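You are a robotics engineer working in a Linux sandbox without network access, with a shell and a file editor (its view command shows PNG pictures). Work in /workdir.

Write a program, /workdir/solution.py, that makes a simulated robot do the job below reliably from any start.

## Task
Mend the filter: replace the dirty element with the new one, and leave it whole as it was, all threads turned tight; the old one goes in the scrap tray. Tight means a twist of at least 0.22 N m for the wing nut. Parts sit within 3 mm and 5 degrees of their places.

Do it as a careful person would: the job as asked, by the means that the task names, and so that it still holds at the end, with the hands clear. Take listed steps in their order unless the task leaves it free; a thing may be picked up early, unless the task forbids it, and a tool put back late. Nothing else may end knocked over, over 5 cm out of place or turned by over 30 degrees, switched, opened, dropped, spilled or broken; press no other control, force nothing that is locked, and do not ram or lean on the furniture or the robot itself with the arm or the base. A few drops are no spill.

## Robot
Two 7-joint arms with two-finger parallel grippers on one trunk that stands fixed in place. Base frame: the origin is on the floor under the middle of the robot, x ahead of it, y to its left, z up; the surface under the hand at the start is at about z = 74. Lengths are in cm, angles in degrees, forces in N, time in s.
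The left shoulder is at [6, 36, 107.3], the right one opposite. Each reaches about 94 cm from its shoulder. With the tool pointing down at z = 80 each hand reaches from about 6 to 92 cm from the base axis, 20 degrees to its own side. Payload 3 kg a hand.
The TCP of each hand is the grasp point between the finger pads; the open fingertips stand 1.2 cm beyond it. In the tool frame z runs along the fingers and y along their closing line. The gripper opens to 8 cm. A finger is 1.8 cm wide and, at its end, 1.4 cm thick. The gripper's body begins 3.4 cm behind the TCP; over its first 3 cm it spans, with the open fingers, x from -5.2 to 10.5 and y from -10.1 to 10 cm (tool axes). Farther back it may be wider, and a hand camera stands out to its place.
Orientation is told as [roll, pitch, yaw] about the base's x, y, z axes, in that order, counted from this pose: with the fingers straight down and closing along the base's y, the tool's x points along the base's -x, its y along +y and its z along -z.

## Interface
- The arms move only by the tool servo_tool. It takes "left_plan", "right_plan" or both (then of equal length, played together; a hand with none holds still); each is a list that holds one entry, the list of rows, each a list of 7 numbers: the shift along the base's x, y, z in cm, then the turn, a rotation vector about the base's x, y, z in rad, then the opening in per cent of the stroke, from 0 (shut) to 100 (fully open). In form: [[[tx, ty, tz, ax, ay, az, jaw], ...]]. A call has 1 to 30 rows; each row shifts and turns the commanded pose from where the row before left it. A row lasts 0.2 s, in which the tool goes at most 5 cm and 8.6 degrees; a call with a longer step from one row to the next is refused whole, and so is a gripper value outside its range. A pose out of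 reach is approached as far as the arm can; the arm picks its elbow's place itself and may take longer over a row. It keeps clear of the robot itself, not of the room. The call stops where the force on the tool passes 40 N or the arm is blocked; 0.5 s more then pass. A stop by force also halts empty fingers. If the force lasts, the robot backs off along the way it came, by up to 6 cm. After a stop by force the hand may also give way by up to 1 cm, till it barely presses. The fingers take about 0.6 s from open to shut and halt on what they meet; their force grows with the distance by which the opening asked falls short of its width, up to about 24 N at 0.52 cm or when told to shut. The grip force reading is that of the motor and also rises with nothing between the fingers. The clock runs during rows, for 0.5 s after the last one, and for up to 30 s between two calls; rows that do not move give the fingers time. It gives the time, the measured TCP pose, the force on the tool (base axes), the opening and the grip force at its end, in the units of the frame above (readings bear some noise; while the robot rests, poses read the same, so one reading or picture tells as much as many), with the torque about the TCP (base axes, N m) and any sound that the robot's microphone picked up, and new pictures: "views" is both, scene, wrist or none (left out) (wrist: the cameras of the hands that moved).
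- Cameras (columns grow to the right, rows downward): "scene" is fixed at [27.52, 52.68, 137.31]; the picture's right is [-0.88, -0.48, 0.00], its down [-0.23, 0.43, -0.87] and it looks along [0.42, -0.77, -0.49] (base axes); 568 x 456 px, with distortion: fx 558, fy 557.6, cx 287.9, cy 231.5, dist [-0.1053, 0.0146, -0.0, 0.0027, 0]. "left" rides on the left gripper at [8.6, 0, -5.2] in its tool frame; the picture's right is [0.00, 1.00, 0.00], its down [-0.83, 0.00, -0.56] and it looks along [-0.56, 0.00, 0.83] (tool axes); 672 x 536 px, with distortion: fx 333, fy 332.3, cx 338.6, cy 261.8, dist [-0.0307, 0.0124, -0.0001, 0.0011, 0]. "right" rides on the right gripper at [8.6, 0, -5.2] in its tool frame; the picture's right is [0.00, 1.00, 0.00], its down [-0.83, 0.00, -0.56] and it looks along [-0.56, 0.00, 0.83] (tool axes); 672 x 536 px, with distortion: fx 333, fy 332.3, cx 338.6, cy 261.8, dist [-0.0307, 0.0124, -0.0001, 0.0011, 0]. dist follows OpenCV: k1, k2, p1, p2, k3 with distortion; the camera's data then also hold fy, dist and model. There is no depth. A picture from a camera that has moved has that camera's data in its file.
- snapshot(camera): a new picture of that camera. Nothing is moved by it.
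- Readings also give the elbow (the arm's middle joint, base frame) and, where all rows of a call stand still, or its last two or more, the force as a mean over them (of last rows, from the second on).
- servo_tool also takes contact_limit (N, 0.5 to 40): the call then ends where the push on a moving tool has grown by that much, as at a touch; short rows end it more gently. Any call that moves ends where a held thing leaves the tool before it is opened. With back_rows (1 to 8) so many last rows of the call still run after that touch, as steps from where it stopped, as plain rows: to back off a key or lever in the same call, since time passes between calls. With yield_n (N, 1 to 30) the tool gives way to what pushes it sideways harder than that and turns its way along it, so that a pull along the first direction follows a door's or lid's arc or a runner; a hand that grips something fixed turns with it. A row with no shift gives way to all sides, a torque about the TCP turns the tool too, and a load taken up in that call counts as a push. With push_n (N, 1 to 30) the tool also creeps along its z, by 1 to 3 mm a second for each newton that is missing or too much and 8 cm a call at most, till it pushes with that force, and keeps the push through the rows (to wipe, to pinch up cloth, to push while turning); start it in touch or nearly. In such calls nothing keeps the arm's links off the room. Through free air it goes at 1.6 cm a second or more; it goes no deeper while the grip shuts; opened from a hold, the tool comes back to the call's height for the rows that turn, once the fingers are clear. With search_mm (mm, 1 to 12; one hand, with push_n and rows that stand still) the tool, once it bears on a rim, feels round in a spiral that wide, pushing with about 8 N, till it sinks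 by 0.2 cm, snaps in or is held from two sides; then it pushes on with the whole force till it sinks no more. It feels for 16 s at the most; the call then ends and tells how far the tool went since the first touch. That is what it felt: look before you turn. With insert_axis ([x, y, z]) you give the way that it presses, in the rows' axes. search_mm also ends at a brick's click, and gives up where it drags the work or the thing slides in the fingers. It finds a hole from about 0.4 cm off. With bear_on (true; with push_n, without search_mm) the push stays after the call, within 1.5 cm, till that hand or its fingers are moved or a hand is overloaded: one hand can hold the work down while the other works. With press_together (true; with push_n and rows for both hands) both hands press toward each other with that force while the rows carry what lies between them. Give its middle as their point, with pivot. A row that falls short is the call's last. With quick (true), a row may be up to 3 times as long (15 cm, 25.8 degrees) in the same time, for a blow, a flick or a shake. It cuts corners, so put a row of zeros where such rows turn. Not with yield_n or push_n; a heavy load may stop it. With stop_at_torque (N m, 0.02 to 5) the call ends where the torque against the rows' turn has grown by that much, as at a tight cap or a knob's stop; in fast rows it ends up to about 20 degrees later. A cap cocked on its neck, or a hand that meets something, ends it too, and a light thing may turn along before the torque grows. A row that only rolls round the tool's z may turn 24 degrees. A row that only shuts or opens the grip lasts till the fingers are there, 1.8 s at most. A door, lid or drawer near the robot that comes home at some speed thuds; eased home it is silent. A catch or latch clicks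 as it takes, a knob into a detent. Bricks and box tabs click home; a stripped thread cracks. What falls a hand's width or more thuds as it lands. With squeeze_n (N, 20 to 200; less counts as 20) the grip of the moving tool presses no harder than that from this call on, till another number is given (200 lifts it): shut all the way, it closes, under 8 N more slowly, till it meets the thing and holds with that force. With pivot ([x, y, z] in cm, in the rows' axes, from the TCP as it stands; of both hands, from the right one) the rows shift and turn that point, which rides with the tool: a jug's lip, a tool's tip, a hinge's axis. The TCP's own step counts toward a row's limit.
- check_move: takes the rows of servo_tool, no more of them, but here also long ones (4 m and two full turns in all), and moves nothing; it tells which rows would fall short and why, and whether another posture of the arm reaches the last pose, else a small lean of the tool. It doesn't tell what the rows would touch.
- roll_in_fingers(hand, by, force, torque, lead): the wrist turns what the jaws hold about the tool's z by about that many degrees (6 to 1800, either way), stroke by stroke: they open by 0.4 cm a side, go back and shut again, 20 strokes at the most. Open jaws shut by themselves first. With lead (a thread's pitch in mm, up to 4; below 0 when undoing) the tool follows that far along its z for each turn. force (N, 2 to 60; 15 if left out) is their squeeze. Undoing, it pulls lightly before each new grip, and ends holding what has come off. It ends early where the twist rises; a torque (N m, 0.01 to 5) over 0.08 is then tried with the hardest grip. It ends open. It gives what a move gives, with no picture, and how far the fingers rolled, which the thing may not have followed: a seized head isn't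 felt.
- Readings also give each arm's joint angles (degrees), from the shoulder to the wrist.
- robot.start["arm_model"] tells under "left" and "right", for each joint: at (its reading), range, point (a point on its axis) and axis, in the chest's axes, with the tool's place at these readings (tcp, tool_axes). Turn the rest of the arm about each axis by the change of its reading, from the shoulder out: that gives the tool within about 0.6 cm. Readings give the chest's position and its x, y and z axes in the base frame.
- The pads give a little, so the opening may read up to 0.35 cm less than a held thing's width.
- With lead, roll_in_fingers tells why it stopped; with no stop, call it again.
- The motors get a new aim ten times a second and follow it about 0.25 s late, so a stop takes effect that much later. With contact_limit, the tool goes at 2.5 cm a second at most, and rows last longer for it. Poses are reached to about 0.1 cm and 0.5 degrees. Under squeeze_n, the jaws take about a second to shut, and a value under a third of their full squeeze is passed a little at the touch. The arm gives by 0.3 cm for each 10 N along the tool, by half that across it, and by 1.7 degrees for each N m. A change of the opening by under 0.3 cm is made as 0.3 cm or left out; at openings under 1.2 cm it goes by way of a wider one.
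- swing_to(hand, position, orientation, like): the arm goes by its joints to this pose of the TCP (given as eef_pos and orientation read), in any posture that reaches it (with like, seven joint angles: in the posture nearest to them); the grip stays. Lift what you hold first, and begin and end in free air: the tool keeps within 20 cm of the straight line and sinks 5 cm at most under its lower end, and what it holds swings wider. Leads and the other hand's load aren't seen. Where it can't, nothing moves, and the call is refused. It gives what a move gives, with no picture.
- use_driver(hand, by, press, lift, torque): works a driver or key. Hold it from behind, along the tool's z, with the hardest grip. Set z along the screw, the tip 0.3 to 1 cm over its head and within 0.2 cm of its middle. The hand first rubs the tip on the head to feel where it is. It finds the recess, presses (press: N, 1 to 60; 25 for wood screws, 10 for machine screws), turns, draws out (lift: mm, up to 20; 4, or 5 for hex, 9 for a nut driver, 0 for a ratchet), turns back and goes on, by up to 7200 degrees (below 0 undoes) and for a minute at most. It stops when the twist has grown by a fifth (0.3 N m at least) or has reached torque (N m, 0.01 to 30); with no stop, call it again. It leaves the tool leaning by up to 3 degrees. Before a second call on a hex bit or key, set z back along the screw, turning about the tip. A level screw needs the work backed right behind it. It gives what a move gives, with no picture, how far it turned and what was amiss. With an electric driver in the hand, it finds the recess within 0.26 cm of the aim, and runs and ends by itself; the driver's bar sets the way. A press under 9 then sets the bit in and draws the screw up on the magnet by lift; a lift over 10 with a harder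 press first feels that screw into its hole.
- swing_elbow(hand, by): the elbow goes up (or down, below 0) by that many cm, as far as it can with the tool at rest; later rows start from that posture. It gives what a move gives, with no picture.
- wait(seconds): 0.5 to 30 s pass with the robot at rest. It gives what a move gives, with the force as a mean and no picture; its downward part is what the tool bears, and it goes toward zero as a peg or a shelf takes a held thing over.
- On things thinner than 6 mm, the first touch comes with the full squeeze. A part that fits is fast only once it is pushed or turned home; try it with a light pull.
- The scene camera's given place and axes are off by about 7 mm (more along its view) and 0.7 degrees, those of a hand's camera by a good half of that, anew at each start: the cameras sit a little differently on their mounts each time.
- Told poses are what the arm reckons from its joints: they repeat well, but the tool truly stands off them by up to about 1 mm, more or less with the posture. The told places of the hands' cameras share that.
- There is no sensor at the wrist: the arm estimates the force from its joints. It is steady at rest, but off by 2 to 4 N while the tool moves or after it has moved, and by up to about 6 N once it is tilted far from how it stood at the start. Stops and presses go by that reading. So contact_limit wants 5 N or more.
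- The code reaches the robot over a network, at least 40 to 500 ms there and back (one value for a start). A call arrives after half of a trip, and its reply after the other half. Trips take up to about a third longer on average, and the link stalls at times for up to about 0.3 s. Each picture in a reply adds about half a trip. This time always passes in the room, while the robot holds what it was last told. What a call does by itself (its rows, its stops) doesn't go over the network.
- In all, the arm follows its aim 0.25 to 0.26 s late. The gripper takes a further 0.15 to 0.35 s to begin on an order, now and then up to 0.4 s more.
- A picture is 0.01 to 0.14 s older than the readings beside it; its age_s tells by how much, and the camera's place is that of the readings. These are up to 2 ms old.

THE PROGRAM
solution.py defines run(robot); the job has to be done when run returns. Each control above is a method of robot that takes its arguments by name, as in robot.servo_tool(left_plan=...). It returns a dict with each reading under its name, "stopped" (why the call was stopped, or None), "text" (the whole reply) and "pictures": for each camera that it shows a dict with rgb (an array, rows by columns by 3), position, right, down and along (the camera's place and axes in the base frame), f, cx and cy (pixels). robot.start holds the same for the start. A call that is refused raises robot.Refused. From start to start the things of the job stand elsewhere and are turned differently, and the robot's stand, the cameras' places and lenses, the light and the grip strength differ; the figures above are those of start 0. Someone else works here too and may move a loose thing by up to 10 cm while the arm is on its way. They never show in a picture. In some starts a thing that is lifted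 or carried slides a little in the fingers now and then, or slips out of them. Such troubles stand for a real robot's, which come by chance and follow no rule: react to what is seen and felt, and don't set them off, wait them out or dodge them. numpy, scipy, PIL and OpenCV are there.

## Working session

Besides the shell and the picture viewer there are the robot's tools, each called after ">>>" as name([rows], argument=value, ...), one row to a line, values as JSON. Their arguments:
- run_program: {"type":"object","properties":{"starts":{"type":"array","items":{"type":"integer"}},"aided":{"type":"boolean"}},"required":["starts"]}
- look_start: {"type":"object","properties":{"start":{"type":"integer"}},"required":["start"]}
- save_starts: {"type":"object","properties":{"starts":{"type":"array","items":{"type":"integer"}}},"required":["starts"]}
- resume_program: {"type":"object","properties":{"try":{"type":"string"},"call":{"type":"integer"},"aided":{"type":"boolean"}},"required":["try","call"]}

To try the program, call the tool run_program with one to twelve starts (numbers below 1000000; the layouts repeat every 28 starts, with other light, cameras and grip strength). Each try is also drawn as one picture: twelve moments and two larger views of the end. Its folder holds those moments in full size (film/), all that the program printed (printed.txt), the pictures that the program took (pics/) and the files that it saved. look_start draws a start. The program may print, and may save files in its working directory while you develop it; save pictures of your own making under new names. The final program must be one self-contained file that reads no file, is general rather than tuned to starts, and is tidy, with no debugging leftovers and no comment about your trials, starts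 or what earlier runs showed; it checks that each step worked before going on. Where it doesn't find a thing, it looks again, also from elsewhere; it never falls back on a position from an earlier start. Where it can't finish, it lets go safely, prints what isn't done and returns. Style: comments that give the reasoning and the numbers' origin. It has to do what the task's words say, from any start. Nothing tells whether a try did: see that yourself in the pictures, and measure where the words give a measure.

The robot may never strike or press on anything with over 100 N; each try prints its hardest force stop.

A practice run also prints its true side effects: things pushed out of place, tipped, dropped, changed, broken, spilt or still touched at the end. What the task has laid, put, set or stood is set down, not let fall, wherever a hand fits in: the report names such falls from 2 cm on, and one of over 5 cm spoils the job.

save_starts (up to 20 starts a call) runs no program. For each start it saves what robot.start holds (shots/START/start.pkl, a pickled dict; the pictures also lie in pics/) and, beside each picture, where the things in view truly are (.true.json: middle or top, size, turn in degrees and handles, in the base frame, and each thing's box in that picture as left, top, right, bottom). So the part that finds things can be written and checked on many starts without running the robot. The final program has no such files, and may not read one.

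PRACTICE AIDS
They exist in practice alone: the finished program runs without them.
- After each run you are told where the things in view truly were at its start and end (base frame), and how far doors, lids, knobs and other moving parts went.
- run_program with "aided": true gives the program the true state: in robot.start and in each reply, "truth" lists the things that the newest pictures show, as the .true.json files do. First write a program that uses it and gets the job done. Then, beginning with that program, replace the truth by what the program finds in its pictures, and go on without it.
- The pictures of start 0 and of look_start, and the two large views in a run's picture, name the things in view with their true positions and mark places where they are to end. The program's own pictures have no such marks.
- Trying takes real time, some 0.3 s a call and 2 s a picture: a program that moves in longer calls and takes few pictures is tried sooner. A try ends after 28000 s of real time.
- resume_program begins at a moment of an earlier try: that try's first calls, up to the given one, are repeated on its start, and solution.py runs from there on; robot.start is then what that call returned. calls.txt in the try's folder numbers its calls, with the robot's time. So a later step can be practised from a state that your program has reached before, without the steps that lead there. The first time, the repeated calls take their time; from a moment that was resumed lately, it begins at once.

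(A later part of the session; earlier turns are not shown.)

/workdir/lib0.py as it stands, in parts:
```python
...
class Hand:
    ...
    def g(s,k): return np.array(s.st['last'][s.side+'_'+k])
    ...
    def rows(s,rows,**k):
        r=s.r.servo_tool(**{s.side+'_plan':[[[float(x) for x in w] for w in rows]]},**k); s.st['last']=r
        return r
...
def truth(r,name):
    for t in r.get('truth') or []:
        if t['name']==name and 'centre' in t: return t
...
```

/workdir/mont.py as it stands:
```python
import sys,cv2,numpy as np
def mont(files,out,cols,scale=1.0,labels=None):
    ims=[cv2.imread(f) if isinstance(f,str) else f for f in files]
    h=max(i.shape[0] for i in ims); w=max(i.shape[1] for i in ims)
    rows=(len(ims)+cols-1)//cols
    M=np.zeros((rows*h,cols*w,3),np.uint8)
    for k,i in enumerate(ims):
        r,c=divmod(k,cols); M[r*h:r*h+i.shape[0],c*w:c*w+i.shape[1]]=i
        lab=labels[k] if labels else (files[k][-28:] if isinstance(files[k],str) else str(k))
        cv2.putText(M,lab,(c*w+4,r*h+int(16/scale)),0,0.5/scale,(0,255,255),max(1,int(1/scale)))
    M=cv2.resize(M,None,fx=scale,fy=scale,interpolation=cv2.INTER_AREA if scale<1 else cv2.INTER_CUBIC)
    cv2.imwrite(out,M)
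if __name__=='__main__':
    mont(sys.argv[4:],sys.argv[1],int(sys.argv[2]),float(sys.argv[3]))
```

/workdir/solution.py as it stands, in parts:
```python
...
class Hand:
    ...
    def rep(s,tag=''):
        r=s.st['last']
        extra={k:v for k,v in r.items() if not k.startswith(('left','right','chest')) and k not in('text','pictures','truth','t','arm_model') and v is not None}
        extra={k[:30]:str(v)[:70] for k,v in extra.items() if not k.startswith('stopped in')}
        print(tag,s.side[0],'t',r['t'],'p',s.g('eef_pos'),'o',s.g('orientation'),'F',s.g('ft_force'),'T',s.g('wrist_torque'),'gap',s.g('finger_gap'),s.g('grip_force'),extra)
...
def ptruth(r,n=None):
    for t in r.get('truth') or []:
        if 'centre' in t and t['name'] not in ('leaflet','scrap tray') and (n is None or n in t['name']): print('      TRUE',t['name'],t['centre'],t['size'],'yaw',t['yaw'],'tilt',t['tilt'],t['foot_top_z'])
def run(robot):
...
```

>>> resume_program(try="007_start2", call=147, aided=true)

```text
start 2: the program ran to its end; ended at 405 s after 39 calls; force stops 0; side effects: of nut is still touched; picture: runs/008_start2/film.png
truly, at the start (base frame, cm): new element middle [52.7, 13.4, 77.6], turned -57.0 degrees; filter bowl middle [57.0, -5.0, 83.3], turned -90.0 degrees; wing nut middle [57.0, -5.0, 89.4], turned -90.0 degrees; scrap tray top [52.0, -28.0, 74.4], turned -90.0 degrees; scrap tray middle [52.0, -28.0, 75.7], turned -90.0 degrees
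truly, at the end (base frame, cm): filter bowl middle [57.1, -5.0, 83.3], turned -90.0 degrees; wing nut middle [57.0, -5.0, 89.4], turned -127.0 degrees; dirty element middle [51.9, -28.0, 78.0], turned -90.0 degrees; leaflet middle [75.9, 0.0, 87.3], turned -94.0 degrees; scrap tray middle [52.0, -28.0, 75.7], turned -90.0 degrees
51.5] F [-1.8 -0.3  0.4] T [-0.04 -0.07  0.27] gap 1.8 38.4 {}
24 nut -95.0 l t 386.8 p [57.04 -4.95 89.64] o [-0.1 -0.3 48.7] F [-2.2  0.7  1.1] T [-0.28 -0.41  0.39] gap 1.82 37.8 {}
27 nut -98.0 l t 388.3 p [57.04 -4.95 89.64] o [-0.1 -0.3 45.8] F [-1.1 -1.3  1.1] T [ 0.03 -0.14  0.4 ] gap 1.8 38.2 {}
30 nut -100.0 l t 389.8 p [57.03 -4.93 89.65] o [-0.1 -0.2 43. ] F [-1.3 -1.6  0.4] T [ 0.5  -0.03  0.61] gap 1.82 38.0 {}
33 nut -103.0 l t 391.3 p [57.02 -4.93 89.65] o [-0.1 -0.2 40.2] F [-1.2  1.   0.3] T [-0.39 -0.24  0.6 ] gap 1.82 38.2 {}
36 nut -106.0 l t 392.7 p [57.02 -4.93 89.65] o [-0.2 -0.2 37. ] F [-1.2 -0.6  1.6] T [ 0.51 -0.16  0.75] gap 1.82 37.5 {}
39 nut -108.0 l t 394.2 p [57.02 -4.94 89.65] o [-0.2 -0.2 34.4] F [-1.5 -1.3  0.8] T [ 0.61 -0.24  0.81] gap 1.82 38.2 {}
42 nut -111.0 l t 395.6 p [57.02 -4.94 89.65] o [-0.2 -0.3 31.3] F [-1.  -0.4 -0.9] T [-0.21 -0.05  0.7 ] gap 1.82 37.7 {}
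45 nut -113.0 l t 397.1 p [57.02 -4.94 89.65] o [-0.2 -0.2 28.6] F [-1.8 -0.8  3.5] T [ 0.68 -0.19  0.99] gap 1.82 38.0 {}
48 nut -116.0 l t 398.5 p [57.02 -4.94 89.65] o [-0.1 -0.2 25.7] F [-4.  -1.1  3.7] T [ 0.44 -0.22  1.26] gap 1.84 38.0 {}
51 nut -119.0 l t 400.1 p [57.01 -4.94 89.65] o [-0.1 -0.2 23. ] F [-4.9 -1.9  2.7] T [ 0.69 -0.26  1.21] gap 1.84 38.3 {}
54 nut -121.0 l t 401.6 p [57.01 -4.95 89.65] o [ 0.  -0.3 20. ] F [-5.3 -0.3  3.7] T [ 0.33 -0.36  1.44] gap 1.84 37.6 {}
57 nut -124.0 l t 403.0 p [57.01 -4.95 89.65] o [-0.1 -0.3 17.2] F [-6.  -2.6  2.3] T [ 0.82 -0.48  1.45] gap 1.85 38.1 {}
60 nut -127.0 l t 404.7 p [57.01 -4.95 89.66] o [ 0.  -0.3 14.4] F [-4.8 -1.   2.9] T [-0.02 -0.07  1.37] gap 1.85 37.6 {}
t: 404.7
left_eef_pos: [57.01, -4.95, 89.66]
left_orientation: [0.0, -0.3, 14.4]
left_ft_force: [-4.8, -1.0, 2.9]
left_mean force: [-5.16, -1.4, 3.15]
left_wrist_torque: [-0.02, -0.07, 1.37]
left_finger_gap: 1.85
left_grip_force: 37.6
left_joint angles: [48.0, 30.3, -10.2, 103.2, 6.8, 46.9, 48.9]
left_elbow: [22.49, 19.9, 130.5]
right_eef_pos: [48.01, -37.89, 107.96]
right_orientation: [-0.1, -0.3, 0.0]
right_ft_force: [-0.3, -0.7, 0.1]
right_mean force: [-0.29, -0.71, 0.06]
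right_wrist_torque: [0.17, -0.1, -0.03]
right_finger_gap: 4.75
right_grip_force: 0.1
right_joint angles: [55.0, -37.2, -50.9, 139.4, -30.4, 69.0, 22.3]
right_elbow: [2.69, -51.91, 135.61]
left joints allow a turn about the tool's z of: [290.0, -100.0]
chest position: [-0.03, -0.0, 107.29]
chest axes: [[1.0, 0.0, 0.0002], [0.0, 1.0, 0.0], [-0.0002, 0.0, 1.0]]
```

```bash
cd /workdir && head -27 runs/008_start2/printed.txt | sed -E 's/ l t [0-9.]+ p \[[^]]*\]//; s/F \[[^]]*\]//' | cut -c1-100; tail -n 1 runs/008_start2/calls.txt
cat > e7.py <<'E'
def run(robot):
    st={'last':robot.start}
    L=Hand(robot,'left',st); R=Hand(robot,'right',st)
    L.jaw=0
    for k in range(16):
        r=L.rows([[0,0,0,0,0,np.radians(-3),0]]*2+[[0]*7]*2,views='wrist'); print(truth(r,'wing nut')['yaw'],L.g('orientation')[2],L.g('wrist_torque')[2],L.g('finger_gap'),r['stopped'],[l for l in r['text'].split('\n') if not l.startswith(('left','right','chest','t:'))])
E
cat lib0.py e7.py > solution.py
```

```text
 o [-0.1  0.  90.1]  T [ 0.16 -0.04  0.18] gap 1.78 37.9 {}
 o [-0.1  0.  90.1]  T [0.16 0.02 0.19] gap 1.76 37.6 {}
150 o [  0.   -0.1 -60.3]  T [ 0.22 -0.1   0.17] gap 1.76 37.4 {}
153 nut -65.0 o [  0.   -0.2 -63.4]  T [-0.05 -0.05  0.12] gap 1.76 37.8 {}
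156 nut -68.0 o [  0.   -0.3 -66.4]  T [ 0.18 -0.22  0.14] gap 1.76 38.0 {}
159 nut -71.0 o [  0.   -0.2 -69.3]  T [ 0.1  -0.23  0.13] gap 1.76 38.3 {}
162 nut -74.0 o [  0.   -0.3 -72.2]  T [ 0.02 -0.14  0.13] gap 1.76 37.7 {}
165 nut -76.0 o [  0.   -0.1 -75.2]  T [-0.1  -0.35  0.18] gap 1.76 37.3 {}
168 nut -79.0 o [  0.   -0.2 -78.3]  T [ 0.06 -0.23  0.15] gap 1.76 37.9 {}
171 nut -82.0 o [  0.   -0.2 -81.2]  T [-0.04 -0.14  0.07] gap 1.76 37.8 {}
174 nut -85.0 o [  0.   -0.4 -84.1]  T [-0.03  0.11  0.07] gap 1.75 37.8 {}
177 nut -87.0 o [  0.    0.  -87.1]  T [ 0.02 -0.28  0.23] gap 1.76 37.9 {}
180 nut -87.0 o [  0.   -0.1 -90. ]  T [ 0.06 -0.11  0.22] gap 1.76 37.8 {}
183 nut -88.0 o [  0.   -0.1 -93. ]  T [-0.14 -0.11  0.13] gap 1.76 38.3 {}
186 nut -88.0 o [  0.   -0.1 -95.8]  T [-0.12 -0.11  0.05] gap 1.78 38.1 {}
189 nut -88.0 o [  0.   -0.1 -98.6]  T [-0.1  -0.22  0.4 ] gap 1.78 38.3 {}
192 nut -89.0 o [ 0.000e+00 -1.000e-01 -1.015e+02]  T [ 0.   -0.36  0.38] gap 1.78 37.8 {}
195 nut -90.0 o [ 0.000e+00 -1.000e-01 -1.045e+02]  T [-0.1  -0.33  0.38] gap 1.8 38.4 {}
198 nut -90.0 o [ 0.000e+00 -1.000e-01 -1.077e+02]  T [0.18 0.03 0.45] gap 1.78 38.6 {}
  back o [ 0.1  0.1 72.3]  T [ 0.08 -0.06  0.22] gap 1.78 38.3 {}
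3 nut -90.0 o [ 0.   0.  69.4]  T [-0.02 -0.14  0.38] gap 1.82 37.9 {}
6 nut -91.0 o [ 0.   0.  66.3]  T [ 0.04 -0.04  0.21] gap 1.82 37.7 {}
9 nut -91.0 o [ 0.   0.  63.1]  T [-0.01 -0.34  0.22] gap 1.8 37.2 {}
12 nut -91.0 o [ 0.   0.  60.1]  T [-0.01 -0.36  0.2 ] gap 1.8 37.9 {}
15 nut -91.0 o [ 0.   0.  57.1]  T [ 0.   -0.31  0.21] gap 1.78 38.2 {}
18 nut -91.0 o [-0.1  0.  54.4]  T [ 0.16 -0.23  0.32] gap 1.8 38.1 {}
21 nut -93.0 o [-0.2 -0.1 51.5]  T [-0.04 -0.07  0.27] gap 1.8 38.4 {}
186 404.7 s servo_tool
```

>>> resume_program(try="008_start2", call=186, aided=true)

```text
start 2: the program ran to its end; ended at 428 s after 16 calls; force stops 0; side effects: of nut is still touched; picture: runs/009_start2/film.png
truly, at the start (base frame, cm): new element middle [52.7, 13.4, 77.6], turned -57.0 degrees; filter bowl middle [57.0, -5.0, 83.3], turned -90.0 degrees; wing nut middle [57.0, -5.0, 89.4], turned -90.0 degrees; scrap tray top [52.0, -28.0, 74.4], turned -90.0 degrees; scrap tray middle [52.0, -28.0, 75.7], turned -90.0 degrees
truly, at the end (base frame, cm): filter bowl middle [57.1, -5.0, 83.3], turned -90.0 degrees; wing nut middle [57.0, -5.0, 89.4], turned 156.0 degrees; dirty element middle [51.9, -28.0, 78.0], turned -90.0 degrees; leaflet middle [75.9, 0.0, 87.3], turned -94.0 degrees; scrap tray middle [52.0, -28.0, 75.7], turned -90.0 degrees
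-132.0 8.8 1.41 1.87 None []
-138.0 2.8 1.59 1.87 None []
-143.0 -2.8 1.76 1.91 None []
-147.0 -8.5 2.16 2.02 None []
-151.0 -14.5 2.18 2.11 None []
-156.0 -20.1 2.53 2.18 None []
-160.0 -25.8 2.56 2.27 None []
-165.0 -31.7 2.41 2.38 None []
-170.0 -37.4 2.88 2.43 None []
-174.0 -43.1 2.94 2.5 None []
-179.0 -49.0 2.86 2.57 None []
177.0 -54.6 3.05 2.68 None []
171.0 -60.4 3.23 2.74 None []
166.0 -66.1 3.35 2.81 None []
161.0 -72.1 3.5 2.9 None []
157.0 -77.5 3.61 2.95 None []
```

```bash
cd /workdir
cat > lib1.py <<'E'
import numpy as np, cv2, json, pickle
from scipy.spatial.transform import Rotation as Rot
np.set_printoptions(precision=2,suppress=True)
def rot_of(o): return Rot.from_euler('xyz',o,degrees=True)
LOG=[]
class Hand:
    def __init__(s,robot,side,st):
        s.r=robot; s.side=side; s.st=st; s.jaw=100; s.sync(); s.sg=1 if side=='left' else -1
        s.sh=np.array([6,36*s.sg])
    def g(s,k): return np.array(s.st['last'][s.side+'_'+k])
    def sync(s):
        s.p=s.g('eef_pos'); s.R=rot_of(s.g('orientation'))
    def rep(s,tag=''):
        r=s.st['last']
        print(tag,s.side[0],'t',r['t'],'p',s.g('eef_pos'),'o',s.g('orientation'),'F',s.g('ft_force'),'gap',s.g('finger_gap'),s.g('grip_force'))
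    def rows(s,rows,**k):
        r=s.r.servo_tool(**{s.side+'_plan':[[[float(x) for x in w] for w in rows]]},**k); s.st['last']=r
        ex=[l for l in r['text'].split('\n') if not l.startswith(('left_','right_','chest','t:')) and 'joints allow' not in l and 'as much as was asked' not in l]
        if ex: print('   !!',r['t'],ex)
        return r
    def go(s,p=None,o=None,jaw=None,step=4.,still=0,turn=0.14,**k):
        if jaw is not None: s.jaw=jaw
        p=s.p if p is None else np.array(p,float); R=s.R if o is None else rot_of(o)
        d=p-s.p; w=(R*s.R.inv()).as_rotvec()
        n=max(1,int(np.ceil(np.linalg.norm(d)/step)),int(np.ceil(np.linalg.norm(w)/turn)))
        f=np.arange(n+1)[:,None]/n
        D=np.diff(np.round(f*d,2),axis=0); W=np.diff(np.round(f*w,3),axis=0)
        rows=[[*a,*b,s.jaw] for a,b in zip(D,W)]+[[0]*6+[s.jaw]]*still
        while rows:
            r=s.rows(rows[:30],**k); rows=rows[30:]
            if r['stopped']: break
        s.p=p; s.R=R
        if r['stopped']: s.sync()
        return r
    def look(s,tag,cam=None):
        cam=cam or s.side
        r=s.r.snapshot(camera=cam)
        pic=dict(r['pictures'][cam]); pic['rgb']=cv2.imencode('.png',pic['rgb'])[1]
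        LOG.append(dict(tag=tag,cam=cam,side=s.side,pic=pic,truth=r.get('truth'),p=s.g('eef_pos'),o=s.g('orientation'),gap=s.g('finger_gap')))
        return r
def truth(r,name):
    for t in r.get('truth') or []:
        if t['name']==name and 'centre' in t: return t
E
cat > e8.py <<'E'
def run(robot):
    try: main(robot)
    finally: pickle.dump(LOG,open('log.pkl','wb'))
def main(robot):
    st={'last':robot.start}
    L=Hand(robot,'left',st); R=Hand(robot,'right',st)
    known={t['name']:t for t in robot.start['truth'] if 'centre' in t}
    def look(h,tag,held=None):
        r=h.look(tag)
        for t in r['truth']:
            if 'centre' not in t: continue
            o=known.get(t['name'])
            if t['name']==held:
                print('      held',tag,np.array(t['centre'])-h.g('eef_pos'),'yaw',round(t['yaw']-h.g('orientation')[2]),'tilt',t['tilt'],'gap',h.g('finger_gap'))
            elif o and np.linalg.norm(np.subtract(o['centre'],t['centre']))>0.35: print('   MOVED',tag,st['last']['t'],t['name'],o['centre'],o['yaw'],'->',t['centre'],t['yaw'],t['tilt'])
            known[t['name']]=t
    c=np.array(known['wing nut']['centre'][:2])
    H,O=(R,L) if np.linalg.norm(c-R.sh)<76 else (L,R)
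    def park(h):
        h.go([*h.p[:2],max(h.p[2],104)]); h.go([42,50*h.sg,108],o=[0,0,0])
    park(O)
    H.go([c[0]-8,c[1],110]); look(H,'over')
    for y in (-90,0,90):
        H.go([*c,95],o=[0,0,y]); look(H,'cal')
    H.go(o=[0,0,0]);H.go(o=[0,0,-90],jaw=70); print(H.g('joint angles'))
    z=89.75
    H.go([*c,z]); look(H,'at nut'); H.go(jaw=0); look(H,'grip nut','wing nut')
    for k in range(16):
        z+=0.0625
        H.rows([[0,0,0.01*(i<6+(k%4==0)),0,0,0.393,0] for i in range(8)]); H.p[2]=z; H.R=rot_of([0,0,90])
        if k>8:
            z0=H.g('eef_pos')[2]
            H.go([*c,z+0.4])
            if H.g('eef_pos')[2]>z0+0.25: print('free after',k+1); break
            H.go([*c,z])
        H.rows([[0]*6+[75]]+[[0,0,0,0,0,-0.393,75]]*8+[[0]*6+[75],[0]*7]); H.R=rot_of([0,0,-90])
    print(H.g('joint angles'))
    def spot(h,avoid):
        best=None
        for x in np.arange(30,72,2.):
            for y in np.arange(-45,45,2.):
                q=np.array([x,y])
                if x>c[0]-5 or x<c[0]-20 or np.linalg.norm(q-h.sh)>72 or np.linalg.norm(q-h.sh)<35: continue
                d=min(np.linalg.norm(q-np.array(a[:2]))-a[2] for a in avoid)
                sc=min(d,12)-0.1*np.linalg.norm(q-c)
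                if best is None or sc>best[0]: best=(sc,q)
        return best[1]
    def carry(h,name,zl,q,zp,yaw=None):
        look(h,'gripped',name)
        r=h.go([*h.p[:2],zl],step=2); look(h,'lifted',name)
        if not r['stopped']:
            r=h.go([*q,zl],step=2.5,o=None if yaw is None else [0,0,yaw]); look(h,'carried',name)
        if not r['stopped']:
            r=h.go([*q,zp-0.5],step=0.5,contact_limit=7); look(h,'set',name)
            if abs(h.p[2]-zp)>0.25: h.rep('SET HEIGHT OFF %.2f'%(h.p[2]-zp))
        ok=h.g('finger_gap')>1
        if not ok: h.rep('LOST'); st['last']=robot.wait(seconds=2); h.look('lost','scene')
        h.go(jaw=100); h.go([*h.p[:2],100]); look(h,'left')
        return ok
    def pick(h,name,dz,yaw=0):
        for i in range(4):
            t=known[name]
            if t['tilt']>10: print('TOPPLED',t); return False
            if name=='wing nut': yaw=(t['yaw']+90)%180-90
            h.go([*t['centre'][:2],100],o=[0,0,yaw],jaw=100); look(h,'high')
            if known[name]['centre']!=t['centre']: continue
            h.go([*t['centre'][:2],t['foot_top_z'][1]+5]); look(h,'hover')
            if known[name]['centre']!=t['centre']: h.go([*h.p[:2],100]); continue
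            h.go([*t['centre'][:2],t['foot_top_z'][1]+dz],contact_limit=8); look(h,'at')
            if known[name]['centre']!=t['centre']: h.go([*h.p[:2],100]); continue
            h.go(jaw=0,still=1); return True
    def xfer(h,name,dz,zl,q,zp,yaw=0,yaw2=None):
        for i in range(3):
            print(name,'->',q)
            if not pick(h,name,dz,yaw): return False
            if carry(h,name,zl,q,zp,yaw2): return True
    av=[[*c,9],[*known['scrap tray']['centre'][:2],10],[*known['new element']['centre'][:2],5]]
    q=spot(H,av); av.append([*q,3]); print('nut ->',q)
    carry(H,'wing nut',96,q,75.55,0)
    q=spot(H,av); av.append([*q,6])
    if not xfer(H,'filter bowl',-0.1,101,q,83.7): return
    q=np.array(known['scrap tray']['centre'][:2])
    if H is L: q=q+[-2,2.5]
    if not xfer(H,'dirty element',0.55,99,q,82.15): return
    e=np.array(known['new element']['centre'][:2])
    d=e-c; yaw=0
    if np.linalg.norm(d)<17: yaw=np.degrees(np.arctan2(-d[1],-d[0]))
    E=H
    if np.linalg.norm(e-H.sh)>75:
        park(H)
        if np.linalg.norm(c-O.sh)<76: E=O
        else:
            xfer(O,'new element',0.55,86,e+[-10,0],81.75); park(O)
    if not xfer(E,'new element',0.55,99,c,86.15,yaw): return
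    if E is O: park(O)
    if not xfer(H,'filter bowl',-0.1,101,c,88.1): return
    xfer(H,'wing nut',-0.85,96,c,90.5,yaw2=-90)
E
cat lib1.py e8.py > solution.py
```

```text
(no output)
```

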